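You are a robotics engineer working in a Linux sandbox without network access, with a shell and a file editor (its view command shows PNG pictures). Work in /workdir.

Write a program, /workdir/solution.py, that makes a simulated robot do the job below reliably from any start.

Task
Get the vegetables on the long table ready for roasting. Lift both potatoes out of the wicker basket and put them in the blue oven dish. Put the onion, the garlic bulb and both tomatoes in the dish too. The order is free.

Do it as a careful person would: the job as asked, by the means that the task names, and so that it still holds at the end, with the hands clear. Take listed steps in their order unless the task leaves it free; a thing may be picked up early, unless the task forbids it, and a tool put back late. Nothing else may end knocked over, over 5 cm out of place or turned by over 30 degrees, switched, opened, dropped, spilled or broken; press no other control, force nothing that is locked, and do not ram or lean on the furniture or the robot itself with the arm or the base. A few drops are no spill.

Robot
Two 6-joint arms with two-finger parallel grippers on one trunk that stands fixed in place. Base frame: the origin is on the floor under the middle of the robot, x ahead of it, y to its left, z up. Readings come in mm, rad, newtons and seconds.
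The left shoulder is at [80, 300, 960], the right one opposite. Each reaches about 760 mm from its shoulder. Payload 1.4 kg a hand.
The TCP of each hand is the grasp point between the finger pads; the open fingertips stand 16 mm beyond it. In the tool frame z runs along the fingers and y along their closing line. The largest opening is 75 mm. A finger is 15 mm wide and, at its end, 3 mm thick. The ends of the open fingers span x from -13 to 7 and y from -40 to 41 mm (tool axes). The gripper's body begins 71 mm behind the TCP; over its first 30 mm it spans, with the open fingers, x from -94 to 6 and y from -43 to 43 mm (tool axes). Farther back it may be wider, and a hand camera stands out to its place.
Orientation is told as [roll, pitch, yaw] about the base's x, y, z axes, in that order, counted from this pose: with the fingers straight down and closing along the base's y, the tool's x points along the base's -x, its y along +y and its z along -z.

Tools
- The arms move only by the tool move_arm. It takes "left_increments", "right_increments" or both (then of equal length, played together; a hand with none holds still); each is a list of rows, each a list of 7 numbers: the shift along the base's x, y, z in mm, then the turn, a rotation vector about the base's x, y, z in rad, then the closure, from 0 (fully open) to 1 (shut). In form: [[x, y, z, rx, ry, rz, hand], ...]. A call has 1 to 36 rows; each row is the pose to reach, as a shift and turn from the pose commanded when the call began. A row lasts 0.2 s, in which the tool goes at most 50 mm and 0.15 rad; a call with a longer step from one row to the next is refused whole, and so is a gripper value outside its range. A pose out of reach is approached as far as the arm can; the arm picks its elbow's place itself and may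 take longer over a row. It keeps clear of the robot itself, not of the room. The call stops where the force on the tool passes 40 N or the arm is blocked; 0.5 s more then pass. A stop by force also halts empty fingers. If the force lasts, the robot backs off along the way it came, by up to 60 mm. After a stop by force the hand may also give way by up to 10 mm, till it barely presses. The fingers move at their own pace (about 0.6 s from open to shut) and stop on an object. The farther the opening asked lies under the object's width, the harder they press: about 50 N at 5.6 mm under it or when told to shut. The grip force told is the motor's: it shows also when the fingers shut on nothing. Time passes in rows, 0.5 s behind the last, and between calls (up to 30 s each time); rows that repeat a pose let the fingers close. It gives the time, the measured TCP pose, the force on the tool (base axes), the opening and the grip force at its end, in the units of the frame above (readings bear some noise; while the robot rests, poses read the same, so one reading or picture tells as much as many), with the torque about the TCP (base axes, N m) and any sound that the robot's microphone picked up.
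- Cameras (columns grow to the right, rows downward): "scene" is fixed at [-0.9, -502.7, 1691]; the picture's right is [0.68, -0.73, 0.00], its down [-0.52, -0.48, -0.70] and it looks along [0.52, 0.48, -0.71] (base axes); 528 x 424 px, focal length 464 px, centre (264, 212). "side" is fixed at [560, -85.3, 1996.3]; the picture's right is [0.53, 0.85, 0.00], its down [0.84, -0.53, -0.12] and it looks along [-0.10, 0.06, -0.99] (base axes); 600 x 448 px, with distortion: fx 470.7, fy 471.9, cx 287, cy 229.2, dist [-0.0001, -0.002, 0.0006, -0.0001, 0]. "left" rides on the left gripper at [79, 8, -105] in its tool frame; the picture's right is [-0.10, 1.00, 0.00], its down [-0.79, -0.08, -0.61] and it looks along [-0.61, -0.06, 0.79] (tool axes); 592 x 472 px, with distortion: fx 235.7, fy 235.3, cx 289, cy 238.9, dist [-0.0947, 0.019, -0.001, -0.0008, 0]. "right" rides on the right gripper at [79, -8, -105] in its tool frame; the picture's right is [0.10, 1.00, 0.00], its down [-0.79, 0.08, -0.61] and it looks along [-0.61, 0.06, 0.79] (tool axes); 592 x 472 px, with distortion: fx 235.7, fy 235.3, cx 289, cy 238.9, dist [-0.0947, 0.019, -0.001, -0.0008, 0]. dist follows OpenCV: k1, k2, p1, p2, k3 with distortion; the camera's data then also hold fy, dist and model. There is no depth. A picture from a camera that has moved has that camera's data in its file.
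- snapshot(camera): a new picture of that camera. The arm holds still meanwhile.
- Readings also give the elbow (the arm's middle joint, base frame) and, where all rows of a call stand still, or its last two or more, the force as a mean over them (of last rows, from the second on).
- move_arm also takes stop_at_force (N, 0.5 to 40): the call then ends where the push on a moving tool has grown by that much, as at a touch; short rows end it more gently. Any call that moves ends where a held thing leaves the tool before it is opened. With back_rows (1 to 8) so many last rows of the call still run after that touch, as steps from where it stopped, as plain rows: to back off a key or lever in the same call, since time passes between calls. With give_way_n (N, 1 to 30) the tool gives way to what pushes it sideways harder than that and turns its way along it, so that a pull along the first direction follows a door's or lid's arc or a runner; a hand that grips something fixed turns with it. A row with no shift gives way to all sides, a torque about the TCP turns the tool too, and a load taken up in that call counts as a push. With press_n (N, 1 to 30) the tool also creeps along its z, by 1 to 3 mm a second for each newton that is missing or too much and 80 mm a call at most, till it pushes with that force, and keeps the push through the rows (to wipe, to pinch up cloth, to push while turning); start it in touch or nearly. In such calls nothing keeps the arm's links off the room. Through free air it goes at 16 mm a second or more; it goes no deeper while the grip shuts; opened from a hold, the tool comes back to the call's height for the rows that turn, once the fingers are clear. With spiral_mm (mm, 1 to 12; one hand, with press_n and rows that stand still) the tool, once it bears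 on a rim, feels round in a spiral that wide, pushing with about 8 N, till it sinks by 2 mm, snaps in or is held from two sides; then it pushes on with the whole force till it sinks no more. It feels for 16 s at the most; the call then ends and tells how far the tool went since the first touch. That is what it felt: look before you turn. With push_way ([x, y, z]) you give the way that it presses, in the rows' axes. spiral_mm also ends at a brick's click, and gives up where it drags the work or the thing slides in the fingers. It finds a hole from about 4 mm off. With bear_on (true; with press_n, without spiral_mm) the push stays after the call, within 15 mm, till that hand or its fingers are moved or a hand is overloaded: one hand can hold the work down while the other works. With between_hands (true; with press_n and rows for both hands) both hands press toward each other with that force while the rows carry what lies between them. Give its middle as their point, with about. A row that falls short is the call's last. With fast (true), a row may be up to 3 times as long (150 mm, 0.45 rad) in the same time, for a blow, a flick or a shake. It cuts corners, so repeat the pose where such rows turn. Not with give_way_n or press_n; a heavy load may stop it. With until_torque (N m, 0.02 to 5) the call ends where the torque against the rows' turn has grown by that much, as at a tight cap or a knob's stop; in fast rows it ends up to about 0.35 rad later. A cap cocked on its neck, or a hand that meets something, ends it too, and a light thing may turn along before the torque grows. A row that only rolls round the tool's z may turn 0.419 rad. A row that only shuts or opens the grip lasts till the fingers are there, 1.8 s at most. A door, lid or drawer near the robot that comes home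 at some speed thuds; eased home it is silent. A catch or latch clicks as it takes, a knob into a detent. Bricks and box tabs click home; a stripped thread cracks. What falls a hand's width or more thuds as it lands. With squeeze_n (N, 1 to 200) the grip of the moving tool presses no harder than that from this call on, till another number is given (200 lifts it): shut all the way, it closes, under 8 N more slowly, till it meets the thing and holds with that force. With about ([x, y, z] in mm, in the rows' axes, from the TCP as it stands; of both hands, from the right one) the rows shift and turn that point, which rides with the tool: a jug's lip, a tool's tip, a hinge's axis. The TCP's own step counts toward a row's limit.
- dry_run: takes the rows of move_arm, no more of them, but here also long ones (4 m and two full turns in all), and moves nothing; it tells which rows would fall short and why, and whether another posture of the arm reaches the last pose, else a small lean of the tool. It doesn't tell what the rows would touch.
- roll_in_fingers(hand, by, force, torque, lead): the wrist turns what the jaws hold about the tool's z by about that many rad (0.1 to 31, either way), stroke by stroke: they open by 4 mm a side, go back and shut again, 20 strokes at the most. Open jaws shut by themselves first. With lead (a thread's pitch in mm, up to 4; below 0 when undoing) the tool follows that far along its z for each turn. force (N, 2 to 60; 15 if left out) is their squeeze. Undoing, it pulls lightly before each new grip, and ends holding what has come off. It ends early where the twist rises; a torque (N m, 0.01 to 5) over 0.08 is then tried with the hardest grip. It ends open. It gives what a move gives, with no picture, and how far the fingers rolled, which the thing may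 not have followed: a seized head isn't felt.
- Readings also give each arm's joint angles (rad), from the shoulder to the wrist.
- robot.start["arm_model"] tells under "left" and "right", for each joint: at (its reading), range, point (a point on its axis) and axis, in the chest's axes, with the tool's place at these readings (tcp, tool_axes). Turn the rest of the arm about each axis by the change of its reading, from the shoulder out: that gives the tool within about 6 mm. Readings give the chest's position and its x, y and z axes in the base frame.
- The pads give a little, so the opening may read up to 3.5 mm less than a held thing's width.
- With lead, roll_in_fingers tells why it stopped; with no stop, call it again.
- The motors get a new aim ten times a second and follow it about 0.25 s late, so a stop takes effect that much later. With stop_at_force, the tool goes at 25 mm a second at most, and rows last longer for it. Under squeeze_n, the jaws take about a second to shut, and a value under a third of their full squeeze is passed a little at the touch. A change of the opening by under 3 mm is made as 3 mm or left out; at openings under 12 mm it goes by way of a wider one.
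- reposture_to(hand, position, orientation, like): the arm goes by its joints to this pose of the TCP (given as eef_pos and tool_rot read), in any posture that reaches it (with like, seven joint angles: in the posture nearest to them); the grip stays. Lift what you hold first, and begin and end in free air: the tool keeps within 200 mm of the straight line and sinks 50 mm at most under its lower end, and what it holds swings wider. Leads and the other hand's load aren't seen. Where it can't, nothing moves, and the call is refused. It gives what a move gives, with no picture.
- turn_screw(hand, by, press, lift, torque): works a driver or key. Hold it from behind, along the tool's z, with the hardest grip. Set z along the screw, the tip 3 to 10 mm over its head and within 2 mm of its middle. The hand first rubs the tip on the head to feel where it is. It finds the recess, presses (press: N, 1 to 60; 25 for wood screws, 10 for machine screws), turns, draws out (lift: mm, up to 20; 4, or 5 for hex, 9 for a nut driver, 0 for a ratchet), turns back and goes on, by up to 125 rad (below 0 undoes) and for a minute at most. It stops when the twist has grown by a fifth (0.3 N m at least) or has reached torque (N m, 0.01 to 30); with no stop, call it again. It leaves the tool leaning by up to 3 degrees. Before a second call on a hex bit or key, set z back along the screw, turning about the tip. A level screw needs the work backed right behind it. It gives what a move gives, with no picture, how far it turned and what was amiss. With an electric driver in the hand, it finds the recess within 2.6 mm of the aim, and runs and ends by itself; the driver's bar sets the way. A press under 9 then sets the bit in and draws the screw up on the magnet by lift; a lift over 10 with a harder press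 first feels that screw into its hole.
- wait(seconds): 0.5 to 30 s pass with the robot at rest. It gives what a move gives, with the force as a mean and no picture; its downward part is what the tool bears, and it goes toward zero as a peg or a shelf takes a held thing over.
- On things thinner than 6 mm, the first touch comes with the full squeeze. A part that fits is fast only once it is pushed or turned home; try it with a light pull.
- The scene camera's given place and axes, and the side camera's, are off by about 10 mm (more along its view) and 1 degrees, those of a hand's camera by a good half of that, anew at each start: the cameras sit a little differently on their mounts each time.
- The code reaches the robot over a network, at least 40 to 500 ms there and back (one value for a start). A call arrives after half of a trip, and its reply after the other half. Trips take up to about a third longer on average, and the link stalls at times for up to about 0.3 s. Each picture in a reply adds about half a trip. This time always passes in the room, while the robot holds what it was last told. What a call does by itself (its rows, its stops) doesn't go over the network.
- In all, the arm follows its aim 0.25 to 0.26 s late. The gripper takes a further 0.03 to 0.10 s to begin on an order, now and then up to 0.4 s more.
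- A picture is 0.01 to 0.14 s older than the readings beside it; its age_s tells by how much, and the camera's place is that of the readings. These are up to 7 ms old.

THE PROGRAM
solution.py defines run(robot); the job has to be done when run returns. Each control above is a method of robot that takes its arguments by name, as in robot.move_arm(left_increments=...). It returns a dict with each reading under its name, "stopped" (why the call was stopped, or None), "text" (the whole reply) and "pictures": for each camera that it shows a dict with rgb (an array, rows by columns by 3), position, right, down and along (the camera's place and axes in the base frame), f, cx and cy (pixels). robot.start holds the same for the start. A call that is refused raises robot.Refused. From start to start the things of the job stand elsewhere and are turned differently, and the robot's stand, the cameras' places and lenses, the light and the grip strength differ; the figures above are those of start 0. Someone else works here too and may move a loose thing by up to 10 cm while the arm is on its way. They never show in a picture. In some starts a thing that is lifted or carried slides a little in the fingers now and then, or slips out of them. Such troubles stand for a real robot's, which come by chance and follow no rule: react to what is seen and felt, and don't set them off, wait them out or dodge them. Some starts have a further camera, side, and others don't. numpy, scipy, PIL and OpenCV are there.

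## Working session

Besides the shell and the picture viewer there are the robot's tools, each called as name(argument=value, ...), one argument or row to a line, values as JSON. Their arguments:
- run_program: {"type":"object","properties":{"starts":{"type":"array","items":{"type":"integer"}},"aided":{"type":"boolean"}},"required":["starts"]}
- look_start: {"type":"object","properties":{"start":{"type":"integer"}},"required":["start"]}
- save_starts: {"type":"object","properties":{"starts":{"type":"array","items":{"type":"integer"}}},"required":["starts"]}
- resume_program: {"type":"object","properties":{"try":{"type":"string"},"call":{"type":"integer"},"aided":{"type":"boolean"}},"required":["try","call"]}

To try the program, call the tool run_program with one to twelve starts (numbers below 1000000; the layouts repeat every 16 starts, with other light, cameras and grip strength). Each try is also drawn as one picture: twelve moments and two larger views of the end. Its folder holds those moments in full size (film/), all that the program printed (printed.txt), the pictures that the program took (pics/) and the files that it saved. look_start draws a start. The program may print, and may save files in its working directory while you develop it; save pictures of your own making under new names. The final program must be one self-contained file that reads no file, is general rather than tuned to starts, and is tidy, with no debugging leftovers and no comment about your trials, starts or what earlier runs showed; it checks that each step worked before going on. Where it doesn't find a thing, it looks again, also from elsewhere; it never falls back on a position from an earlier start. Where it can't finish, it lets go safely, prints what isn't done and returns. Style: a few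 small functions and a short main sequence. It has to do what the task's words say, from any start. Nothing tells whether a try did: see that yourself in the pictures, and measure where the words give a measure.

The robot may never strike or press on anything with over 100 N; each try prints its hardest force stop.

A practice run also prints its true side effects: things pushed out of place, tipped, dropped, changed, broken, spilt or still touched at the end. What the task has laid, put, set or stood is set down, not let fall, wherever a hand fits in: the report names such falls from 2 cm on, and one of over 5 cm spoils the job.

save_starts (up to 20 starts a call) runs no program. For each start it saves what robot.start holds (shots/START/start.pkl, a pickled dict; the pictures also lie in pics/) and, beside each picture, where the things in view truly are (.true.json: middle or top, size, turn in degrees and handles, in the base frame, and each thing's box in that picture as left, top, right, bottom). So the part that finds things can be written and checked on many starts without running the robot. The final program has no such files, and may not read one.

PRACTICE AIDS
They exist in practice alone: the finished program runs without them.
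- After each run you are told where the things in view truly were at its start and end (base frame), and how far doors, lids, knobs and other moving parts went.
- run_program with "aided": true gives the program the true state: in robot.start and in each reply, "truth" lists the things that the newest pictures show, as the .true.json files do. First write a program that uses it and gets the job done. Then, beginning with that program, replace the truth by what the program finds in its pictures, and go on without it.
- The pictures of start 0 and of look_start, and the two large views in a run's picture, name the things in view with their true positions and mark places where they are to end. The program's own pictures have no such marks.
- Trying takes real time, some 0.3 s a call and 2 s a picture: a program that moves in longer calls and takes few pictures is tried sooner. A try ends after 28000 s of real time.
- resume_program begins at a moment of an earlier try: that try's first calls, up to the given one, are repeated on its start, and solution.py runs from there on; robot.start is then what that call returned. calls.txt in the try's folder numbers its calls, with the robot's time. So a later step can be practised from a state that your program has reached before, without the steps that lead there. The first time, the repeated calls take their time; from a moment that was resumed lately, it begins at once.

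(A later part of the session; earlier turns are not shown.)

run_program(
  starts=[5,4,6,7,8,9,10,11],
  aided=true,
)

```text
start 5: the program ran to its end; ended at 341 s after 248 calls; force stops 0; side effects: none; picture: runs/008_start5/film.png
truly, at the start (base frame, mm): potato middle [608.0, -249.0, 933.0], turned 176.0 degrees; oven dish middle [590.0, 20.0, 935.0], turned -90.0 degrees; potato middle [611.0, -312.0, 934.0], turned 177.0 degrees; onion middle [650.0, 270.0, 932.0], turned 180.0 degrees; garlic bulb middle [530.0, 270.0, 925.0], turned 180.0 degrees; tomato middle [564.0, 384.0, 928.0], turned 123.0 degrees; tomato middle [519.0, 478.0, 928.0], turned 99.0 degrees; fruit basket middle [610.0, -280.0, 948.0], turned 180.0 degrees
truly, at the end (base frame, mm): potato middle [530.0, -89.0, 935.0], turned -129.0 degrees; oven dish middle [590.0, 20.0, 935.0], turned -90.0 degrees; potato middle [623.0, -80.0, 931.0], turned -150.0 degrees; onion middle [536.0, 58.0, 939.0], turned -179.0 degrees; garlic bulb middle [660.0, -7.0, 931.0], turned 131.0 degrees; tomato middle [607.0, 90.0, 934.0], turned 119.0 degrees; tomato middle [565.0, -17.0, 936.0], turned 61.0 degrees; fruit basket middle [615.0, -295.0, 948.0], turned 171.0 degrees
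1000. ] err [ 0.4  1.1 -3.1] lag [-1.  -0.8 -2.6] rot [ 0.1  0.3 -0.1] F [-11.6, -1.4, -3.4] w 63.1 t 311.2
  track potato [ 638.6 -266.1  933.6] scale 1.01 shift [-4.1 -0.2 -0.1] score 0.68
     vs truth [20.6  1.9  0.6]
   move 0 [ 634.1 -264.4  934.9] err [ 9.5  1.3 17.7] lag [ -9.5  -1.3 -17.7] rot [ 0.6 -3.5 -0.1] F [11.0, 0.8, 6.3] w 62.9 t 313.1
   move 1 [ 634.1 -264.4  934.9] err [ 8.5  1.2 15.6] lag [-17.9  -2.4 -33.3] rot [ 0.6 -3.1  0. ] F [1.4, -0.1, 5.5] w 62.9 t 314.3
   move 2 [ 634.1 -264.4  934.9] err [ 8.3  0.7 14.9] lag [-18.3  -3.1 -39.9] rot [ 0.4 -3.7 -0.1] F [7.0, 1.0, 9.4] w 62.9 t 315.1
   move 3 [ 634.1 -264.4  934.9] err [ 8.1  0.8 14.4] lag [-18.1  -3.9 -39.4] rot [ 0.3 -3.6 -0.1] F [-2.7, -0.6, 6.9] w 62.7 t 315.9
  at grasp False truth in tool [23.8 -5.5 -1.2] pad [-3.5 -0.7  3.5]
   grip 0 45.8 23.1 None 317.9
   move 0 [ 639.1 -265.7 1050. ] err [-2.1 -0.6  1.3] lag [ 2.1  0.6 -1.3] rot [-0.1  0.1  0. ] F [-11.4, -0.2, -5.2] w 45.8 t 319.7
  held truth in tool [30.5 -4.2  0.6]
  spot [-42. -96. -54.] [25.  8. 24.] 23
   move 0 [ 545.   -67.2 1050. ] err [-0.1 -0.5 -4.8] lag [0.1 0.5 4.8] rot [-0.3  0.9 -0.7] F [-9.9, -4.4, -7.4] w 45.8 t 323.7
  held truth in tool [32.3 -1.  -4.2]
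   move 0 [545.  -67.2 960.6] err [1.5 2.  3.3] lag [-1.5 -2.  -3.3] rot [ 0.4 -0.4 -0.2] F [-3.2, -1.4, -1.3] w 45.8 t 325.9
   move 0 [545.  -67.2 943.6] err [ -2.6  -0.6 -13.4] lag [ 1.1 -1.5 10.1] rot [-0.4  1.7 -0.2] F [11.3, 6.1, 1.6] w 45.8 t 327.1
   move 1 [545.  -67.2 943.6] err [1.7 0.3 0.7] lag [-0.6 -1.8  9.5] rot [ 0.5 -0.6 -0.1] F [9.1, 4.0, -0.1] w 45.8 t 328.1
   down err [ 1.7  0.3 -1.3] truth [530. -89. 935.] vs spot [-18. -13.  24.] dish [0. 0. 0.]
   grip 59.8 59.7 0.1 None 329.5
   move 0 [ 546.5  -66.8 1050. ] err [1.9 0.8 8.8] lag [-1.9 -0.8 -8.8] rot [ 0.6 -1.   0.2] F [-9.8, -3.9, -4.3] w 59.7 t 330.9
   move 0 [ 488.3  -10.6 1089. ] err [ 1.6  0.9 -6.5] lag [-1.6 -0.9  6.5] rot [-0.5  0.7 -0.6] F [7.4, 9.4, 5.0] w 74.7 t 334.8
  peer [ 34. -12. 105.] [0.782, 0.581, 0.0, 0.869, 1.173, 1.911, -1.611]
   move 0 [ 380. -300. 1150.] err [ 4.2  2.  -3.5] lag [-4.2 -2.   3.5] rot [-0.2  0.4  0.3] F [-2.7, 1.5, -5.7] w 74.7 t 340.9
WORLD [('potato', [530.0, -89.0, 935.0]), ('dish', [590.0, 20.0, 965.0]), ('potato', [623.0, -80.0, 931.0]), ('onion', [536.0, 58.0, 939.0]), ('garlic', [660.0, -7.0, 931.0]), ('tomato', [607.0, 90.0, 934.0]), ('tomato', [565.0, -17.0, 936.0]), ('basket', [615.0, -295.0, 988.0])]
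   rolled [0. 0. 0.]

start 4: the program ran to its end; ended at 310 s after 173 calls; force stops 1, the hardest at 40 N; side effects: none; picture: runs/008_start4/film.png
truly, at the start (base frame, mm): potato middle [508.0, -249.0, 933.0], turned 176.0 degrees; oven dish middle [490.0, 20.0, 935.0], turned -90.0 degrees; potato middle [511.0, -312.0, 934.0], turned 177.0 degrees; onion middle [504.0, 306.0, 932.0], turned -177.0 degrees; garlic bulb middle [430.0, 270.0, 925.0], turned 180.0 degrees; tomato middle [494.0, 471.0, 928.0], turned 48.0 degrees; tomato middle [398.0, 500.0, 928.0], turned -64.0 degrees; fruit basket middle [510.0, -280.0, 948.0], turned 180.0 degrees
truly, at the end (base frame, mm): potato middle [530.0, -62.0, 933.0], turned 171.0 degrees; oven dish middle [490.0, 20.0, 935.0], turned -90.0 degrees; potato middle [457.0, -4.0, 933.0], turned -122.0 degrees; onion middle [527.0, 18.0, 938.0], turned 151.0 degrees; garlic bulb middle [461.0, 106.0, 931.0], turned 159.0 degrees; tomato middle [450.0, -72.0, 934.0], turned 5.0 degrees; tomato middle [533.0, 101.0, 934.0], turned -95.0 degrees; fruit basket middle [509.0, -281.0, 948.0], turned -180.0 degrees; kiwi middle [737.0, -69.0, 1025.0], turned -43.0 degrees; artichoke middle [737.0, 40.0, 1087.0], turned -112.0 degrees
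ack potato [ 519.7 -314.2  932.6] scale 0.99 shift [ 1.6  2.3 -0.2] score 0.73
     vs truth [ 8.7 -3.2 -1.4]
   move 0 [ 514.6 -314.   936.2] err [ 0.1 -0.4  6. ] lag [-0.1  0.4 -6. ] rot [ 0.  -0.7 -0.4] F [8.2, 0.8, 5.8] w 62.9 t 271.2
   move 1 [ 514.6 -314.   936.2] err [ 0.1 -0.   5.2] lag [ -0.2   0.5 -11.3] rot [-0.  -0.6 -0.1] F [-4.4, 1.0, 2.4] w 62.9 t 272.4
   move 2 [ 514.6 -314.   936.2] err [ 0.8 -0.   3.7] lag [ -0.9   0.5 -15. ] rot [-0.1 -0.7 -0.1] F [-4.7, 0.0, 4.1] w 62.9 t 273.6
  at grasp True truth in tool [5.1 0.6 5.3] pad [-4.7  0.4  4. ]
   grip 0 45.1 24.9 None 276.5
   move 0 [ 515.4 -311.6 1050. ] err [  2.    1.3 -10.5] lag [-2.  -1.3 10.5] rot [ 0.5  1.4 -0.2] F [11.3, 0.6, 4.4] w 45.1 t 278.8
  held truth in tool [ 6.  -1.4  3.8]
  spot [-28. -16. -54.] [15.  0. 24.] 7
   move 0 [ 459.7   -0.6 1050. ] err [-0.9 -3.  -1.5] lag [0.9 3.  1.5] rot [ 0.   0.8 -0.8] F [-8.2, -7.6, -6.3] w 43.7 t 284.0
  held truth in tool [ 7.9 -0.8  4.8]
   move 0 [459.7  -0.6 953.5] err [0.2 2.2 5.1] lag [-0.2 -2.2 -5.1] rot [ 0.8 -0.5 -0.5] F [3.6, 2.4, 2.2] w 43.4 t 287.2
   move 0 [459.7  -0.6 936.5] err [2.2 1.  4.1] lag [-2.4 -3.2 -9.2] rot [ 1.  -0.7 -0.6] F [-2.5, -0.7, 1.4] w 43.2 t 288.8
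   move 1 [459.7  -0.6 936.5] err [1.8 1.1 3.9] lag [ -4.2  -4.3 -13.1] rot [ 0.9 -0.9 -0.1] F [-5.6, -4.2, 0.0] w 43.2 t 290.0
   move 2 [459.7  -0.6 936.5] err [1.4 1.7 3.6] lag [ -5.6  -6.  -16.7] rot [ 0.7 -0.8  0.2] F [-0.8, -0.5, 3.0] w 43.2 t 291.2
   move 3 [459.7  -0.6 936.5] err [1.6 1.5 3.2] lag [ -7.2  -7.5 -19.9] rot [ 0.3 -0.5  0.1] F [-2.9, -1.9, 2.2] w 43.2 t 292.4
   down err [1.6 1.5 1.2] truth [459.  -6. 934.] vs spot [ -3. -10.  23.] dish [0. 0. 0.]
   grip 57.2 57.4 0.1 None 294.7
   move 0 [ 459.2   -1.3 1050. ] err [ 1.6  0.8 -7.2] lag [-1.6 -0.8  7.2] rot [-0.4  1.  -0.4] F [7.0, 5.0, 3.7] w 57.4 t 296.9
   move 0 [ 410.2   -6.4 1101.8] err [ 1.5  0.7 -5.2] lag [-1.5 -0.7  5.2] rot [ 0.1  0.9 -0.9] F [2.8, 5.9, 4.7] w 74.9 t 300.9
  peer [ 26. -12. 105.] [0.901, 0.473, 0.0, 0.906, 1.389, 1.881, -1.566]
   move 0 [ 380. -300. 1150.] err [ 1.3  0.2 -3.5] lag [-1.3 -0.2  3.5] rot [-0.1  0.2  0.2] F [-1.3, -0.3, -2.1] w 74.9 t 307.8
WORLD [('potato', [530.0, -62.0, 933.0]), ('dish', [490.0, 20.0, 965.0]), ('potato', [457.0, -4.0, 933.0]), ('onion', [527.0, 18.0, 938.0]), ('garlic', [461.0, 106.0, 931.0]), ('tomato', [450.0, -72.0, 934.0]), ('tomato', [533.0, 101.0, 934.0]), ('basket', [509.0, -281.0, 988.0])]
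   rolled [-2.  2. -1.]

start 6: the program ran to its end; ended at 264 s after 201 calls; force stops 0; side effects: none; picture: runs/008_start6/film.png
truly, at the start (base frame, mm): potato middle [608.0, -349.0, 933.0], turned 176.0 degrees; oven dish middle [590.0, -80.0, 935.0], turned -90.0 degrees; potato middle [611.0, -412.0, 934.0], turned 177.0 degrees; onion middle [650.0, 170.0, 932.0], turned 180.0 degrees; garlic bulb middle [530.0, 170.0, 925.0], turned 180.0 degrees; tomato middle [606.0, 347.0, 928.0], turned 88.0 degrees; tomato middle [497.0, 398.0, 928.0], turned -95.0 degrees; fruit basket middle [610.0, -380.0, 948.0], turned 180.0 degrees
truly, at the end (base frame, mm): potato middle [651.0, -101.0, 933.0], turned -159.0 degrees; oven dish middle [590.0, -80.0, 935.0], turned -90.0 degrees; potato middle [600.0, -160.0, 933.0], turned -171.0 degrees; onion middle [553.0, -21.0, 938.0], turned 177.0 degrees; garlic bulb middle [611.0, -9.0, 931.0], turned 123.0 degrees; tomato middle [585.0, -66.0, 934.0], turned 68.0 degrees; tomato middle [548.0, -136.0, 933.0], turned -129.0 degrees; fruit basket middle [604.0, -375.0, 948.0], turned 175.0 degrees
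6] lag [ 1.4 -2.   2.9] rot [-0.1 -0.4 -0. ] F [-5.1, 1.1, -3.3] w 62.6 t 233.3
   move 0 [ 604.2 -407.6  934.1] err [0.7 0.5 4.8] lag [-0.7 -0.5 -4.8] rot [-0.3 -0.5  0.2] F [3.6, 0.7, 2.9] w 62.6 t 234.9
   move 1 [ 604.2 -407.6  934.1] err [ 1.8 -0.1  3.1] lag [-2.4 -0.4 -7.9] rot [-0.2 -0.4 -0. ] F [10.6, -0.5, 5.2] w 62.6 t 236.0
  at grasp True truth in tool [5.3 2.3 1.6] pad [-3.7  0.6  3.6]
   grip 0 42.0 23.4 None 238.4
   move 0 [ 604.9 -405.7 1050. ] err [ -0.7   0.3 -17.1] lag [ 0.7 -0.3 17.1] rot [0.8 2.4 0.1] F [-6.8, 0.2, -5.0] w 42.0 t 240.1
   move 1 [ 604.9 -405.7 1050. ] err [ 1.7 -0.8 -1.5] lag [-1.   0.5 18.6] rot [ 0.   0.2 -0. ] F [5.9, -1.3, -0.3] w 42.0 t 240.9
  held truth in tool [ 5.  -1.6  2.4]
  spot [ 14. -80. -54.] [29.  0.  0.] 43
   move 0 [ 601.  -162.1 1050. ] err [-0.8 -4.4 -3.6] lag [0.8 4.4 3.6] rot [-0.5  1.2 -0.1] F [-11.6, -3.1, -7.4] w 42.0 t 244.0
  held truth in tool [ 4.  -1.1  2.4]
   move 0 [ 601.  -162.1  951.2] err [-1.9 -2.5 -2.1] lag [1.9 2.5 2.1] rot [-0.3  0.7  0.1] F [-13.3, -3.4, -5.0] w 42.0 t 246.3
   move 0 [ 601.  -162.1  934.2] err [ 0.3 -1.2  5.3] lag [ 1.6  3.7 -3.3] rot [-0.2  0.2  0.1] F [-3.4, -2.4, -1.3] w 41.9 t 247.3
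   move 1 [ 601.  -162.1  934.2] err [ 1.8 -1.   4.9] lag [-0.2  4.6 -8.2] rot [-0.2 -0.7 -0.3] F [6.6, 0.3, 6.0] w 41.9 t 248.1
   move 2 [ 601.  -162.1  934.2] err [ 1.9 -0.7  4.5] lag [ -2.1   5.3 -12.7] rot [-0.2 -0.7 -0.2] F [7.7, 1.0, 7.3] w 41.9 t 249.0
   move 3 [ 601.  -162.1  934.2] err [ 1.6 -0.3  4.2] lag [ -3.7   5.6 -17. ] rot [ 0.1 -0.9 -0.2] F [-8.2, -3.5, -0.2] w 41.9 t 249.8
   down err [ 1.6 -0.3  2.2] truth [ 601. -166.  934.] vs spot [-3. -6. 23.] dish [0. 0. 0.]
   grip 55.9 55.9 0.1 None 251.2
   move 0 [ 600.4 -160.1 1050. ] err [ 0.6 -0.3 -5.5] lag [-0.6  0.3  5.5] rot [-0.1  0.6 -0.1] F [-6.1, -2.6, -5.1] w 55.9 t 252.8
   move 0 [ 500.7  -88.4 1098.9] err [ 3.3  0.3 -6.4] lag [-3.3 -0.3  6.4] rot [ 0.2  0.8 -0.6] F [5.9, 4.0, 3.5] w 74.9 t 257.6
  peer [ 28. -12. 105.] [0.635, 0.597, 0.0, 0.745, 1.382, 1.881, -1.593]
   move 0 [ 380. -300. 1150.] err [ 1.5 -1.4  0.4] lag [-1.5  1.4 -0.4] rot [-0.2  0.1  0.1] F [-2.3, -0.3, -4.4] w 74.9 t 263.2
WORLD [('potato', [651.0, -101.0, 933.0]), ('dish', [590.0, -80.0, 965.0]), ('potato', [600.0, -160.0, 933.0]), ('onion', [553.0, -21.0, 938.0]), ('garlic', [611.0, -9.0, 931.0]), ('tomato', [585.0, -66.0, 934.0]), ('tomato', [548.0, -136.0, 933.0]), ('basket', [604.0, -375.0, 988.0])]
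   rolled [-1.  6. -1.]

start 7: the program ran to its end; ended at 288 s after 204 calls; force stops 2, the hardest at 40 N; side effects: none; picture: runs/008_start7/film.png
truly, at the start (base frame, mm): potato middle [558.0, -349.0, 933.0], turned 176.0 degrees; oven dish middle [540.0, -80.0, 935.0], turned -90.0 degrees; potato middle [561.0, -412.0, 934.0], turned 177.0 degrees; onion middle [600.0, 170.0, 932.0], turned 180.0 degrees; garlic bulb middle [480.0, 170.0, 925.0], turned 180.0 degrees; tomato middle [600.0, 280.0, 928.0], turned -180.0 degrees; tomato middle [493.0, 331.0, 928.0], turned -63.0 degrees; fruit basket middle [560.0, -380.0, 948.0], turned 180.0 degrees
truly, at the end (base frame, mm): potato middle [587.0, -166.0, 933.0], turned 155.0 degrees; oven dish middle [540.0, -80.0, 935.0], turned -90.0 degrees; potato middle [495.0, -156.0, 933.0], turned -154.0 degrees; onion middle [489.0, -11.0, 938.0], turned 169.0 degrees; garlic bulb middle [521.0, -86.0, 931.0], turned -159.0 degrees; tomato middle [560.0, 0.0, 934.0], turned 131.0 degrees; tomato middle [591.0, -84.0, 933.0], turned -128.0 degrees; fruit basket middle [562.0, -385.0, 948.0], turned 177.0 degrees; kiwi middle [787.0, -169.0, 1025.0], turned -43.0 degrees; apple middle [772.0, -117.0, 1007.0], turned -73.0 degrees
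3. ] lag [-0.5  2.9 -0.9] rot [ 0.  -1.4 -0.6] F [-10.8, 1.3, -4.0] w 62.8 t 254.2
   move 1 [ 568.4 -421.7 1001.3] err [-0.1  1.9 -3.6] lag [-0.3  0.9  2.7] rot [0.1 0.5 0. ] F [9.3, -2.6, 3.7] w 62.8 t 255.1
   move 2 [ 568.4 -421.7 1001.3] err [-0.7  1.  -0.7] lag [ 0.4 -0.1  3.4] rot [0.2 0.3 0. ] F [7.3, -1.1, 2.0] w 62.8 t 256.1
   move 0 [ 568.4 -421.7  936.3] err [ 4.3  0.7 13.3] lag [ -4.3  -0.7 -13.3] rot [-0.4 -1.9  0. ] F [-3.7, 1.0, 0.6] w 62.8 t 257.9
   move 1 [ 568.4 -421.7  936.3] err [2.3 0.4 5.8] lag [ -6.5  -1.2 -19.1] rot [-0.1 -0.9 -0.2] F [8.3, -0.1, 7.3] w 62.8 t 258.8
   move 2 [ 568.4 -421.7  936.3] err [ 3.4 -0.5  8.8] lag [ -9.9  -0.7 -27.8] rot [-0.4 -1.7 -0.2] F [7.3, -0.9, 9.3] w 62.8 t 259.8
   move 3 [ 568.4 -421.7  936.3] err [ 2.5 -0.2  7.6] lag [-12.3  -0.5 -32.6] rot [-0.3 -1.8 -0.2] F [-9.9, 2.8, 5.7] w 62.8 t 260.7
  at grasp False truth in tool [11.7  2.5  2.7] pad [-4.1  0.6  3.8]
   grip 0 44.4 23.3 None 262.9
   move 0 [ 570.9 -421.2 1050. ] err [ 0.2  1.7 -2.7] lag [-0.2 -1.7  2.7] rot [ 0.6  0.7 -0. ] F [-5.2, 0.7, -3.1] w 43.5 t 265.4
  held truth in tool [15.1 -0.9  5.6]
  spot [-28. -64. -54.] [15.  0. 12.] 7
   move 0 [ 511.4 -146.3 1050. ] err [ 0.9 -1.2 -1.3] lag [-0.9  1.2  1.3] rot [-0.   0.4 -0.6] F [-9.9, -3.4, -6.4] w 43.5 t 269.2
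  held truth in tool [15.9 -4.8  1.7]
   move 0 [ 511.4 -146.3  956.9] err [ 1.8 -0.5 -0.5] lag [-1.8  0.5  0.5] rot [ 0.2  0.3 -0.6] F [4.5, 1.2, 1.7] w 42.3 t 271.7
   move 0 [ 511.4 -146.3  939.9] err [0.5 0.2 0.8] lag [-2.3  0.4 -0.4] rot [ 0.1  0.5 -0.4] F [9.8, 3.5, 7.8] w 42.3 t 273.0
   down err [ 0.5  0.2 -1.2] truth [ 501. -159.  935.] vs spot [-11. -15.  24.] dish [0. 0. 0.]
   grip 56.3 56.4 0.1 None 274.6
   move 0 [ 511.9 -145.7 1050. ] err [ 4.1 -1.6  2.9] lag [-4.1  1.6 -2.9] rot [ 0.1 -0.5 -0.3] F [-8.6, -2.1, -3.9] w 56.4 t 276.4
   move 0 [ 456.5  -89.2 1101.8] err [ 1.9  0.5 -5.7] lag [-1.9 -0.5  5.7] rot [-0.3  0.8 -1.2] F [4.3, 3.4, 3.9] w 75.0 t 280.7
  peer [ 26. -12. 105.] [0.698, 0.436, 0.0, 0.965, 1.372, 1.894, -1.557]
   move 0 [ 380. -300. 1150.] err [ 4.1  0.  -4.6] lag [-4.1  0.   4.6] rot [-0.3  0.7  0.5] F [1.8, -0.3, -2.6] w 75.0 t 286.6
WORLD [('potato', [587.0, -166.0, 933.0]), ('dish', [540.0, -80.0, 965.0]), ('potato', [495.0, -156.0, 933.0]), ('onion', [489.0, -11.0, 938.0]), ('garlic', [521.0, -86.0, 931.0]), ('tomato', [560.0, 0.0, 934.0]), ('tomato', [591.0, -84.0, 933.0]), ('basket', [562.0, -385.0, 988.0])]
   rolled [-6.  3. -2.]

start 8: the program ran to its end; ended at 255 s after 173 calls; force stops 0; side effects: none; picture: runs/008_start8/film.png
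truly, at the start (base frame, mm): potato middle [508.0, -299.0, 933.0], turned 176.0 degrees; oven dish middle [490.0, -30.0, 935.0], turned -90.0 degrees; potato middle [511.0, -362.0, 934.0], turned 177.0 degrees; onion middle [550.0, 220.0, 932.0], turned 180.0 degrees; garlic bulb middle [430.0, 220.0, 925.0], turned 180.0 degrees; tomato middle [550.0, 330.0, 928.0], turned -180.0 degrees; tomato middle [417.0, 340.0, 928.0], turned -130.0 degrees; fruit basket middle [510.0, -330.0, 948.0], turned 180.0 degrees
truly, at the end (base frame, mm): potato middle [516.0, -111.0, 933.0], turned -167.0 degrees; oven dish middle [490.0, -30.0, 935.0], turned -90.0 degrees; potato middle [464.0, 31.0, 933.0], turned -122.0 degrees; onion middle [461.0, -39.0, 938.0], turned 151.0 degrees; garlic bulb middle [540.0, 27.0, 931.0], turned 154.0 degrees; tomato middle [534.0, -55.0, 934.0], turned 127.0 degrees; tomato middle [441.0, -109.0, 934.0], turned -146.0 degrees; fruit basket middle [511.0, -329.0, 948.0], turned 180.0 degrees; kiwi middle [737.0, -119.0, 1025.0], turned -43.0 degrees; apple middle [722.0, -67.0, 1007.0], turned -73.0 degrees
1 1001.6] err [ 0.2 -0.3  3. ] lag [-0.2  0.3 -3. ] rot [ 0.1 -0.6  0.2] F [-0.6, 0.2, 0.4] w 61.9 t 222.9
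  track potato [ 502.  -296.2  933.8] scale 1.02 shift [-6.8 -1.5  1. ] score 0.81
     vs truth [-6.   2.8  0.8]
   move 0 [ 497.  -295.5 1002.6] err [ 0.4  0.2 -9.8] lag [-0.6  0.1  6.8] rot [0.3 0.9 0.1] F [3.2, -0.6, 1.0] w 61.9 t 224.3
   move 1 [ 497.  -295.5 1002.6] err [-0.5  1.1 -0.8] lag [-0.1 -1.   7.5] rot [0.2 0.1 0.1] F [-0.9, 0.2, -2.7] w 61.9 t 225.2
   move 0 [ 497.  -295.5  937.6] err [ 0.4 -0.9  5.7] lag [-0.4  0.9 -5.7] rot [ 0.1 -0.7  0. ] F [-0.1, 0.5, 1.1] w 61.9 t 227.1
   move 1 [ 497.  -295.5  937.6] err [ 0.3 -0.9  2.6] lag [-0.7  1.8 -8.4] rot [ 0.  -0.5  0.1] F [2.8, -1.4, 3.9] w 61.9 t 228.0
  at grasp True truth in tool [-10.5  -1.7   7.4] pad [-4.9 -0.9  3.9]
   grip 0 47.0 22.0 None 230.2
   move 0 [ 497.2 -296.8 1050. ] err [ 1.1 -0.5 -8.4] lag [-1.1  0.5  8.4] rot [-0.5  1.3 -0.1] F [-4.5, 1.5, -4.8] w 47.0 t 231.9
  held truth in tool [-9.6  2.3  7.6]
  spot [ 14. -80. -54.] [ 13.   0. -12.] 26
   move 0 [ 498.3 -110.5 1050. ] err [-1.8 -0.6 -1.2] lag [1.8 0.6 1.2] rot [-0.1  0.5  0.3] F [-10.5, -5.2, -7.8] w 47.0 t 234.7
  held truth in tool [-10.8   2.4   6. ]
   move 0 [ 498.3 -110.5  952.7] err [-1.9 -0.2  0.7] lag [ 1.9  0.2 -0.7] rot [0.1 0.2 0.2] F [-11.5, -5.8, -5.5] w 47.0 t 237.0
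   move 0 [ 498.3 -110.5  935.7] err [ 1.2 -1.2  4.1] lag [ 0.7  1.3 -4.8] rot [0.1 0.1 0. ] F [1.4, 1.3, 4.0] w 47.0 t 238.3
   move 1 [ 498.3 -110.5  935.7] err [0.3 0.6 3.9] lag [ 0.4  0.7 -8.7] rot [ 0.3 -0.4  0.2] F [5.9, 1.1, 5.8] w 47.0 t 239.2
   down err [0.3 0.6 1.9] truth [ 510. -107.  935.] vs spot [ 6.  3. 24.] dish [0. 0. 0.]
   grip 61.0 61.0 0.1 None 240.6
   move 0 [ 497.9 -110.6 1050. ] err [ 1.3 -0.4 -8.1] lag [-1.3  0.4  8.1] rot [-0.5  0.8 -0.1] F [-4.5, -1.9, -4.5] w 61.0 t 242.3
   move 0 [ 413.5  -46.8 1104.5] err [ 0.6  0.9 -5.3] lag [-0.6 -0.9  5.3] rot [-0.2  0.8 -0.1] F [0.9, -0.6, -1.0] w 75.0 t 247.6
  peer [ 24. -12. 105.] [0.836, 0.405, 0.0, 0.981, 1.419, 1.876, -1.562]
   move 0 [ 380. -300. 1150.] err [ 1.3  0.3 -1.7] lag [-1.3 -0.3  1.7] rot [-0.6  0.2  0.2] F [-4.3, 0.5, -6.5] w 75.0 t 253.7
WORLD [('potato', [516.0, -111.0, 933.0]), ('dish', [490.0, -30.0, 965.0]), ('potato', [464.0, 31.0, 933.0]), ('onion', [461.0, -39.0, 938.0]), ('garlic', [540.0, 27.0, 931.0]), ('tomato', [534.0, -55.0, 934.0]), ('tomato', [441.0, -109.0, 934.0]), ('basket', [511.0, -329.0, 988.0])]
   rolled [ 6. -4. -2.]

start 9: the program ran to its end; ended at 316 s after 179 calls; force stops 0; side effects: none; picture: runs/008_start9/film.png
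truly, at the start (base frame, mm): potato middle [558.0, -249.0, 933.0], turned 176.0 degrees; oven dish middle [540.0, 20.0, 935.0], turned -90.0 degrees; potato middle [561.0, -312.0, 934.0], turned 177.0 degrees; onion middle [520.0, 365.0, 932.0], turned -12.0 degrees; garlic bulb middle [480.0, 270.0, 925.0], turned 180.0 degrees; tomato middle [600.0, 380.0, 928.0], turned -180.0 degrees; tomato middle [472.0, 476.0, 928.0], turned 18.0 degrees; fruit basket middle [560.0, -280.0, 948.0], turned 180.0 degrees
truly, at the end (base frame, mm): potato middle [524.0, 86.0, 933.0], turned -143.0 degrees; oven dish middle [540.0, 20.0, 935.0], turned -90.0 degrees; potato middle [518.0, -56.0, 933.0], turned -137.0 degrees; onion middle [579.0, 79.0, 938.0], turned -56.0 degrees; garlic bulb middle [503.0, 14.0, 931.0], turned 152.0 degrees; tomato middle [585.0, -50.0, 934.0], turned 123.0 degrees; tomato middle [575.0, 23.0, 936.0], turned -54.0 degrees; fruit basket middle [559.0, -281.0, 948.0], turned 179.0 degrees
  track potato [ 576.  -316.4  932.8] scale 0.99 shift [16.  -5.4 -1.2] score 0.77
     vs truth [16.  -5.4 -1.2]
   move 0 [ 571.  -316.   999.7] err [-1.3  2.4  3.9] lag [ 1.3 -2.4 -3.9] rot [-0.3 -0.6 -0.3] F [6.0, 1.4, 3.6] w 61.3 t 277.6
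  track potato [ 571.3 -313.9  932.8] scale 0.99 shift [-4.7  2.5  0.1] score 0.70
     vs truth [11.3 -2.9 -1.2]
   move 0 [ 566.3 -313.5  934.7] err [ 1.3 -0.2  5.6] lag [-1.3  0.2 -5.6] rot [-0.5 -0.5  0.1] F [0.3, 1.2, 1.7] w 61.3 t 280.3
   move 1 [ 566.3 -313.5  934.7] err [ 1.4 -0.2  5.6] lag [ -2.7   0.5 -11.1] rot [-0.4 -1.   0.1] F [10.6, 1.4, 6.1] w 61.3 t 281.5
   move 2 [ 566.3 -313.5  934.7] err [1.2 0.5 4.8] lag [ -3.8  -0.  -15.9] rot [-0.1 -0.9 -0.1] F [-7.1, -0.8, 1.0] w 61.3 t 282.8
   move 3 [ 566.3 -313.5  934.7] err [1.4 0.6 4.4] lag [ -5.2  -0.6 -20.2] rot [-0.  -0.8 -0.1] F [2.8, 0.9, 6.2] w 61.3 t 284.0
  at grasp False truth in tool [ 8.7 -1.   1. ] pad [-3.8  0.8  3.7]
   grip 0 44.1 25.0 None 286.7
   move 0 [ 567.2 -311.5 1050. ] err [-1.4  1.1 -6.4] lag [ 1.4 -1.1  6.4] rot [ 0.5  0.8 -0. ] F [-11.0, -1.2, -8.0] w 44.1 t 288.7
  held truth in tool [ 9.  -3.8  0.9]
  spot [-14. -64. -54.] [23.  0. 12.] 10
   move 0 [ 523.7  -46.7 1050. ] err [-1.7 -3.2 -2.1] lag [1.7 3.2 2.1] rot [-0.4  0.4 -0.4] F [-10.2, -6.7, -6.6] w 44.1 t 293.1
  held truth in tool [10.8 -4.4  1.7]
   move 0 [523.7 -46.7 953. ] err [-1.9 -0.9 -0.9] lag [1.9 0.9 0.9] rot [-0.1  0.3 -0.1] F [-12.7, -6.8, -5.8] w 43.9 t 296.1
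   move 0 [523.7 -46.7 936. ] err [0.2 0.2 2.5] lag [ 1.8  0.7 -1.6] rot [-0.2  0.4 -0.1] F [7.5, 4.5, 4.0] w 43.9 t 297.7
   down err [0.2 0.2 0.5] truth [520. -56. 934.] vs spot [ -6. -12.  23.] dish [0. 0. 0.]
   grip 57.9 58.0 0.0 None 300.3
   move 0 [ 524.   -46.8 1050. ] err [ 1.6  0.5 -5.1] lag [-1.6 -0.5  5.1] rot [-0.2  0.2 -0.2] F [-4.5, -2.6, -4.3] w 58.0 t 302.3
   move 0 [ 454.    -5.6 1098.9] err [ 0.8  0.3 -7. ] lag [-0.8 -0.3  7. ] rot [-0.2  0.8 -0.4] F [0.6, -1.8, -2.7] w 75.0 t 306.9
  peer [ 28. -12. 105.] [0.831, 0.606, 0.0, 0.733, 1.389, 1.885, -1.595]
   move 0 [ 380. -300. 1150.] err [ 2.9  2.1 -3. ] lag [-2.9 -2.1  3. ] rot [-0.7  0.3  0.2] F [-1.0, 1.7, -3.5] w 75.0 t 313.7
WORLD [('potato', [524.0, 86.0, 933.0]), ('dish', [540.0, 20.0, 965.0]), ('potato', [518.0, -56.0, 933.0]), ('onion', [579.0, 79.0, 938.0]), ('garlic', [503.0, 14.0, 931.0]), ('tomato', [585.0, -50.0, 934.0]), ('tomato', [575.0, 23.0, 936.0]), ('basket', [559.0, -281.0, 988.0])]
   rolled [-2.  0. -1.]

start 10: the program ran to its end; ended at 301 s after 166 calls; force stops 0; side effects: none; picture: runs/008_start10/film.png
truly, at the start (base frame, mm): potato middle [558.0, -249.0, 933.0], turned 176.0 degrees; oven dish middle [540.0, 20.0, 935.0], turned -90.0 degrees; potato middle [561.0, -312.0, 934.0], turned 177.0 degrees; onion middle [600.0, 270.0, 932.0], turned 180.0 degrees; garlic bulb middle [480.0, 270.0, 925.0], turned 180.0 degrees; tomato middle [511.0, 480.0, 928.0], turned 95.0 degrees; tomato middle [500.0, 394.0, 928.0], turned -109.0 degrees; fruit basket middle [560.0, -280.0, 948.0], turned 180.0 degrees
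truly, at the end (base frame, mm): potato middle [514.0, 101.0, 933.0], turned -151.0 degrees; oven dish middle [540.0, 20.0, 935.0], turned -90.0 degrees; potato middle [512.0, -60.0, 933.0], turned -127.0 degrees; onion middle [574.0, -39.0, 939.0], turned 118.0 degrees; garlic bulb middle [560.0, 84.0, 931.0], turned 161.0 degrees; tomato middle [498.0, 4.0, 934.0], turned 39.0 degrees; tomato middle [572.0, 24.0, 934.0], turned -155.0 degrees; fruit basket middle [559.0, -281.0, 948.0], turned -180.0 degrees
63.2 t 259.6
  track potato [ 562.  -314.1  932.8] scale 1.00 shift [-0.2  5.8 -0.5] score 0.75
     vs truth [ 1.  -3.1 -1.2]
   move 0 [ 556.9 -313.9 1000.5] err [ 1.4 -2.9 -6.4] lag [-0.5  2.   1.9] rot [-0.2 -0.   0.1] F [10.8, -0.8, 2.8] w 63.2 t 261.6
   move 1 [ 556.9 -313.9 1000.5] err [-1.7 -0.5  1.9] lag [1.2 2.5 0. ] rot [ 0.   0.2 -0.1] F [-10.7, -1.2, -5.1] w 63.2 t 262.8
   move 0 [ 556.9 -313.9  935.5] err [ 1.1 -0.3  8.1] lag [-1.1  0.3 -8.1] rot [-0.1 -0.8 -0. ] F [-3.6, 0.6, 2.8] w 63.2 t 264.8
   move 1 [ 556.9 -313.9  935.5] err [ 0.8 -1.1  1.7] lag [-1.8  1.5 -9.8] rot [-0.3 -0.7 -0.1] F [7.6, 0.9, 5.3] w 63.2 t 265.9
  at grasp True truth in tool [-1.6 -0.5  2.9] pad [-4.2  0.4  3.9]
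   grip 0 46.6 20.8 None 268.9
   move 0 [ 558.4 -312.8 1050. ] err [ -1.    0.6 -13.7] lag [ 1.  -0.6 13.7] rot [0.4 2.3 0.1] F [-4.3, -0.1, -4.6] w 46.6 t 270.8
   move 1 [ 558.4 -312.8 1050. ] err [ 0.1 -0.1  3.5] lag [ 0.9 -0.5 10.2] rot [-0.1 -0.5 -0.1] F [10.5, 0.3, 4.8] w 46.6 t 272.0
  held truth in tool [-0.6 -1.8  2.3]
  spot [-28. -80. -54.] [17.  8. 24.] 10
   move 0 [ 510.7  -64.6 1050. ] err [-2.  -4.1 -2. ] lag [2.  4.1 2. ] rot [-0.4  0.6 -0.6] F [-6.0, -4.4, -4.7] w 46.6 t 276.6
  held truth in tool [-3.   2.7  2.6]
   move 0 [510.7 -64.6 950.5] err [-2.2 -1.9 -1.5] lag [2.2 1.9 1.5] rot [-0.3  0.6 -0.1] F [-10.9, -5.7, -5.2] w 46.6 t 279.9
   move 0 [510.7 -64.6 933.5] err [1.3 0.1 4.4] lag [ 1.   1.8 -2.8] rot [ 0.1 -0.1 -0. ] F [4.6, 2.5, 1.2] w 46.6 t 281.2
   move 1 [510.7 -64.6 933.5] err [0.9 0.6 3.7] lag [ 0.1  1.1 -6.5] rot [ 0.2 -0.2  0.1] F [2.3, -0.3, 3.9] w 46.4 t 282.9
   down err [0.9 0.6 1.7] truth [512. -60. 933.] vs spot [ 0.  0. 22.] dish [0. 0. 0.]
   grip 60.4 60.5 0.1 None 285.5
   move 0 [ 512.   -64.4 1050. ] err [-0.2 -0.2 -5.8] lag [0.2 0.2 5.8] rot [-0.4  0.7 -0. ] F [5.7, 1.4, 2.2] w 60.5 t 287.5
   move 0 [ 454.    -5.6 1098.9] err [ 1.3  0.8 -5.9] lag [-1.3 -0.8  5.9] rot [-0.1  0.6 -0.2] F [8.4, 8.0, 7.0] w 75.1 t 291.9
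  peer [ 28. -12. 105.] [0.831, 0.6, 0.0, 0.74, 1.382, 1.883, -1.6]
   move 0 [ 380. -300. 1150.] err [ 2.3 -0.6 -3.9] lag [-2.3  0.6  3.9] rot [-0.2  0.5  0.4] F [-0.3, 0.3, -2.9] w 75.1 t 298.7
WORLD [('potato', [514.0, 101.0, 933.0]), ('dish', [540.0, 20.0, 965.0]), ('potato', [512.0, -60.0, 933.0]), ('onion', [574.0, -39.0, 939.0]), ('garlic', [560.0, 84.0, 931.0]), ('tomato', [498.0, 4.0, 934.0]), ('tomato', [572.0, 24.0, 934.0]), ('basket', [559.0, -281.0, 988.0])]
   rolled [0. 0. 0.]

start 11: the program ran to its end; ended at 292 s after 194 calls; force stops 0; side effects: none; picture: runs/008_start11/film.png
truly, at the start (base frame, mm): potato middle [608.0, -349.0, 933.0], turned 176.0 degrees; oven dish middle [590.0, -80.0, 935.0], turned -90.0 degrees; potato middle [611.0, -412.0, 934.0], turned 177.0 degrees; onion middle [650.0, 170.0, 932.0], turned 180.0 degrees; garlic bulb middle [530.0, 170.0, 925.0], turned 180.0 degrees; tomato middle [547.0, 298.0, 928.0], turned -102.0 degrees; tomato middle [473.0, 387.0, 928.0], turned 96.0 degrees; fruit basket middle [610.0, -380.0, 948.0], turned 180.0 degrees
truly, at the end (base frame, mm): potato middle [653.0, -81.0, 935.0], turned -141.0 degrees; oven dish middle [590.0, -80.0, 935.0], turned -90.0 degrees; potato middle [612.0, -179.0, 933.0], turned -138.0 degrees; onion middle [524.0, -9.0, 938.0], turned -172.0 degrees; garlic bulb middle [570.0, -64.0, 931.0], turned 179.0 degrees; tomato middle [610.0, -9.0, 934.0], turned -172.0 degrees; tomato middle [553.0, -140.0, 936.0], turned 62.0 degrees; fruit basket middle [607.0, -386.0, 948.0], turned 176.0 degrees
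5 -413.1  999.1] err [0.4 0.1 1.4] lag [ 2.4 -2.8 -8.8] rot [-0.2 -0.6 -0.1] F [3.2, 0.2, 3.3] w 62.9 t 258.6
  track potato [ 612.3 -415.5  933.6] scale 1.01 shift [ 1.8 -2.3  1.1] score 0.70
     vs truth [ 6.3 -4.5 -0.4]
   move 0 [ 607.3 -415.4  935.2] err [1.  1.5 7.5] lag [-1.  -1.5 -7.5] rot [-0.2 -1.   0.2] F [9.1, -0.4, 4.2] w 62.9 t 260.7
   move 1 [ 607.3 -415.4  935.2] err [1.8 1.9 5.2] lag [ -2.7  -3.3 -12.7] rot [ 0.1 -0.8  0.1] F [4.6, 0.4, 3.9] w 62.9 t 261.7
   move 2 [ 607.3 -415.4  935.2] err [1.9 1.4 4.3] lag [ -4.6  -4.7 -16.9] rot [ 0.1 -0.7 -0. ] F [-3.7, 2.0, 0.6] w 62.9 t 262.7
   move 3 [ 607.3 -415.4  935.2] err [ 2.1 -0.1  2.4] lag [ -6.6  -4.6 -19.3] rot [-0.2 -0.4  0.1] F [0.5, 1.3, 3.7] w 62.9 t 263.6
  at grasp True truth in tool [4.2 1.8 0.4] pad [-3.7  0.7  3.6]
   grip 0 42.2 23.7 None 265.9
   move 0 [ 609.1 -416.4 1050. ] err [ -1.5   1.4 -15.1] lag [ 1.5 -1.4 15.1] rot [ 0.6  2.1 -0. ] F [11.6, -1.6, 3.7] w 42.2 t 267.9
   move 1 [ 609.1 -416.4 1050. ] err [-0.4  1.7  0.8] lag [ 1.9 -3.1 14.3] rot [ 0.2 -0.1  0.2] F [10.0, -1.4, 2.6] w 42.2 t 268.9
  held truth in tool [ 3.7 -3.8 -2.2]
  spot [ 28. -96. -54.] [29.  8. 36.] 96
   move 0 [ 616.4 -178.4 1050. ] err [-4.2 -1.4 -4.5] lag [4.2 1.4 4.5] rot [-0.2  1.1 -0.5] F [-11.2, -2.7, -6.2] w 42.2 t 273.1
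  held truth in tool [ 2.9 -1.8 -3.6]
   move 0 [ 616.4 -178.4  950.5] err [-3.3 -1.7 -0.6] lag [3.3 1.7 0.6] rot [-0.2  0.6 -0.3] F [2.4, 0.2, -1.7] w 42.2 t 275.7
   move 0 [ 616.4 -178.4  933.5] err [-0.4  0.4  0.9] lag [ 3.7  1.3 -0.3] rot [-0.2  0.4 -0.1] F [7.4, 1.3, 1.0] w 42.2 t 277.3
   down err [-0.4  0.4 -1.1] truth [ 614. -182.  935.] vs spot [-4. -6. 24.] dish [0. 0. 0.]
   grip 56.2 56.2 0.1 None 279.0
   move 0 [ 618.1 -177.6 1050. ] err [ 1.4 -0.7 -1.3] lag [-1.4  0.7  1.3] rot [-0.   0.2 -0.1] F [-4.3, -1.6, -2.8] w 56.2 t 280.8
   move 0 [ 500.7  -88.4 1098.9] err [ 3.7  0.3 -5. ] lag [-3.7 -0.3  5. ] rot [ 0.3  0.5 -0.3] F [8.9, 7.3, 5.9] w 74.9 t 284.5
  peer [ 28. -12. 105.] [0.635, 0.592, 0.0, 0.752, 1.375, 1.881, -1.6]
   move 0 [ 380. -300. 1150.] err [ 1.7 -1.1 -4.7] lag [-1.7  1.1  4.7] rot [-0.6  0.6  0.5] F [1.2, -0.2, 0.2] w 74.9 t 290.5
WORLD [('potato', [653.0, -81.0, 935.0]), ('dish', [590.0, -80.0, 965.0]), ('potato', [612.0, -179.0, 933.0]), ('onion', [524.0, -9.0, 938.0]), ('garlic', [570.0, -64.0, 931.0]), ('tomato', [610.0, -9.0, 934.0]), ('tomato', [553.0, -140.0, 936.0]), ('basket', [607.0, -386.0, 988.0])]
   rolled [-2.  3. -2.]
```

```bash
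cd /workdir; grep -n "MOVED\|LOST\|EMPTY\|!!\|mount" runs/008*/printed.txt | cut -c1-220; grep -B3 -A3 "!!" runs/008_start[47]/printed.txt | cut -c25-200
```

```text
runs/008_start10/printed.txt:5:mount left [ 1.3 -0.3 -1.7] 0.7708600169123728
runs/008_start10/printed.txt:8:mount right [10.9 -2.3 -9.8] 0.7964095656473865
runs/008_start11/printed.txt:5:mount left [-7.7  0.5  2.1] 0.8210424843161034
runs/008_start11/printed.txt:8:mount right [-6.6  1.4  7.7] 0.8764046088003896
runs/008_start4/printed.txt:5:mount left [ 8.1 -1.8 -5.6] 0.806070672045845
runs/008_start4/printed.txt:8:mount right [-2.9 -3.8 -0.5] 0.789437770268637
runs/008_start4/printed.txt:93:   !! stopped in row 1 (left hand): the force on the tool passed its limit at 40 N (the readings are from after the stop); the commanded pose is now the measured one []
runs/008_start5/printed.txt:5:mount left [-8.6 -3.6  2.5] 0.7803962095453187
runs/008_start5/printed.txt:8:mount right [ 4.8 -0.2 -6.5] 0.9307144336727681
runs/008_start5/printed.txt:52:  MOVED [495.5 455.3 927. ] [519. 478. 928.] 1
runs/008_start5/printed.txt:130:   !! stopped in row 3 (left hand): the held thing left the tool; the commanded pose is now the measured one []
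runs/008_start5/printed.txt:132:LOST t: 156.0
runs/008_start5/printed.txt:166:  MOVED [613.6 229.  932.2] [635. 258. 933.] 1
runs/008_start5/printed.txt:219:  MOVED [ 643.5 -310.4  933.8] [ 611. -312.  934.] 1
runs/008_start6/printed.txt:5:mount left [-5.5  2.2 -3.7] 0.7449317989764077
runs/008_start6/printed.txt:8:mount right [ 8.3 -1.3 -1.3] 0.8052017997457402
runs/008_start7/printed.txt:5:mount left [2.  2.4 9.7] 0.812701499609275
runs/008_start7/printed.txt:8:mount right [4.5 1.6 9.2] 0.8131859566602145
runs/008_start7/printed.txt:39:   !! stopped in row 1 (left hand): the force on the tool passed its limit at 40 N (the readings are from after the stop); the commanded pose is now the measured one []
runs/008_start7/printed.txt:76:   !! stopped in row 2 (left hand): the force on the tool passed its limit at 40 N (the readings are from after the stop); the commanded pose is now the measured one []
runs/008_start8/printed.txt:5:mount left [ 13.1   0.  -10.9] 0.7962222417584712
runs/008_start8/printed.txt:8:mount right [  3.6  -6.3 -11.6] 0.8088430531351227
runs/008_start9/printed.txt:5:mount left [-8.3 -3.1 10.5] 0.874715293709239
runs/008_start9/printed.txt:8:mount right [1.1 3.6 2.6] 0.876397393478212
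txt-   move 2 [442.7 -57.9 934.6] err [ 1.7 -1.5  5.5] lag [ -4.4   4.  -19.9] rot [-0.8 -0.8 -0.1] F [-3.0, 3.5, 1.1] w 49.0 t 146.3
txt-   move 3 [442.7 -57.9 934.6] err [ 1.4 -1.6  5.2] lag [ -5.8   5.6 -25.1] rot [-0.7 -0.8 -0.1] F [-4.7, 4.2, 3.5] w 49.0 t 147.5
txt-   down err [ 1.4 -1.6  3.2] truth [449. -57. 936.] vs spot [ 1.  3. 25.] dish [0. 0. 0.]
txt:   !! stopped in row 1 (left hand): the force on the tool passed its limit at 40 N (the readings are from after the stop); the commanded pose is now the measured one []
txt-   grip 63.0 62.9 0.2 stopped in row 1 (left hand): the force on the tool passed its limit at 40 N (the readings are from after the stop); the commanded pose is now the mea
txt-   move 0 [ 444.4  -59.2 1050. ] err [-0.1  0.8 -5.9] lag [ 0.1 -0.8  5.9] rot [ 0.8  0.8 -0.1] F [-5.5, 5.9, -4.4] w 62.9 t 151.5
txt-   move 0 [ 408.7   41.4 1101.8] err [-0.5 -1.  -6.2] lag [0.5 1.  6.2] rot [0.4 0.8 0.1] F [4.5, -6.1, 4.7] w 74.9 t 156.5

txt-   move 3 [577.5 -92.1 949.2] err [ 2.7 -2.  10.8] lag [-12.7   9.1 -35.8] rot [-0.6 -1.8 -0.3] F [-10.7, 8.3, 0.0] w 48.8 t 52.4
txt-   move 0 [577.5 -92.1 932.2] err [-1.3  2.   1.7] lag [ -8.7   7.1 -26.7] rot [-2.1 -3.3 -0.3] F [6.2, -4.0, 6.5] w 48.8 t 53.7
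txt-   down err [-1.3  2.  -0.3] truth [593. -83. 934.] vs spot [11. 13. 23.] dish [0. 0. 0.]
txt:   !! stopped in row 1 (left hand): the force on the tool passed its limit at 40 N (the readings are from after the stop); the commanded pose is now the measured one []
txt-   grip 62.8 62.8 0.0 stopped in row 1 (left hand): the force on the tool passed its limit at 40 N (the readings are from after the stop); the commanded pose is now the mea
txt-   move 0 [ 584.6  -96.5 1050. ] err [-5.4  3.9 -2.9] lag [ 5.4 -3.9  2.9] rot [ 0.8  0.9 -0. ] F [-8.7, 6.6, -3.9] w 62.8 t 56.8
txt-   move 0 [ 447.3  -40.3 1092.5] err [ -1.1   1.5 -11.1] lag [ 1.1 -1.5 11.1] rot [1.2 0.2 1.2] F [7.7, -9.9, 6.1] w 74.8 t 61.3

txt-   move 3 [ 519.9 -107.3  944.4] err [ 4.1 -3.8 10.9] lag [ -4.5   7.7 -35.9] rot [-1.2 -1.  -0.1] F [-9.7, 9.0, 3.6] w 46.0 t 96.3
txt-   move 0 [ 519.9 -107.3  927.4] err [0.1 0.8 0.4] lag [ -4.7   6.8 -25.4] rot [-2.3 -1.7 -0. ] F [6.3, -5.8, 8.5] w 46.0 t 97.7
txt-   down err [ 0.1  0.8 -1.6] truth [530. -97. 935.] vs spot [ 4. 15. 24.] dish [0. 0. 0.]
txt:   !! stopped in row 2 (left hand): the force on the tool passed its limit at 40 N (the readings are from after the stop); the commanded pose is now the measured one []
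txt-   grip 60.0 60.0 0.1 stopped in row 2 (left hand): the force on the tool passed its limit at 40 N (the readings are from after the stop); the commanded pose is now the mea
txt-   move 0 [ 527.4 -112.9 1050. ] err [-1.4  0.4  4.3] lag [ 1.4 -0.4 -4.3] rot [-0.3 -0.3 -0. ] F [-10.5, 10.0, -5.3] w 60.0 t 100.5
txt-   move 0 [ 480.1    1.1 1092.5] err [ -1.   -0.3 -11.3] lag [ 1.   0.3 11.3] rot [ 0.1  0.8 -0.8] F [8.8, -4.2, 5.2] w 75.0 t 104.9
```

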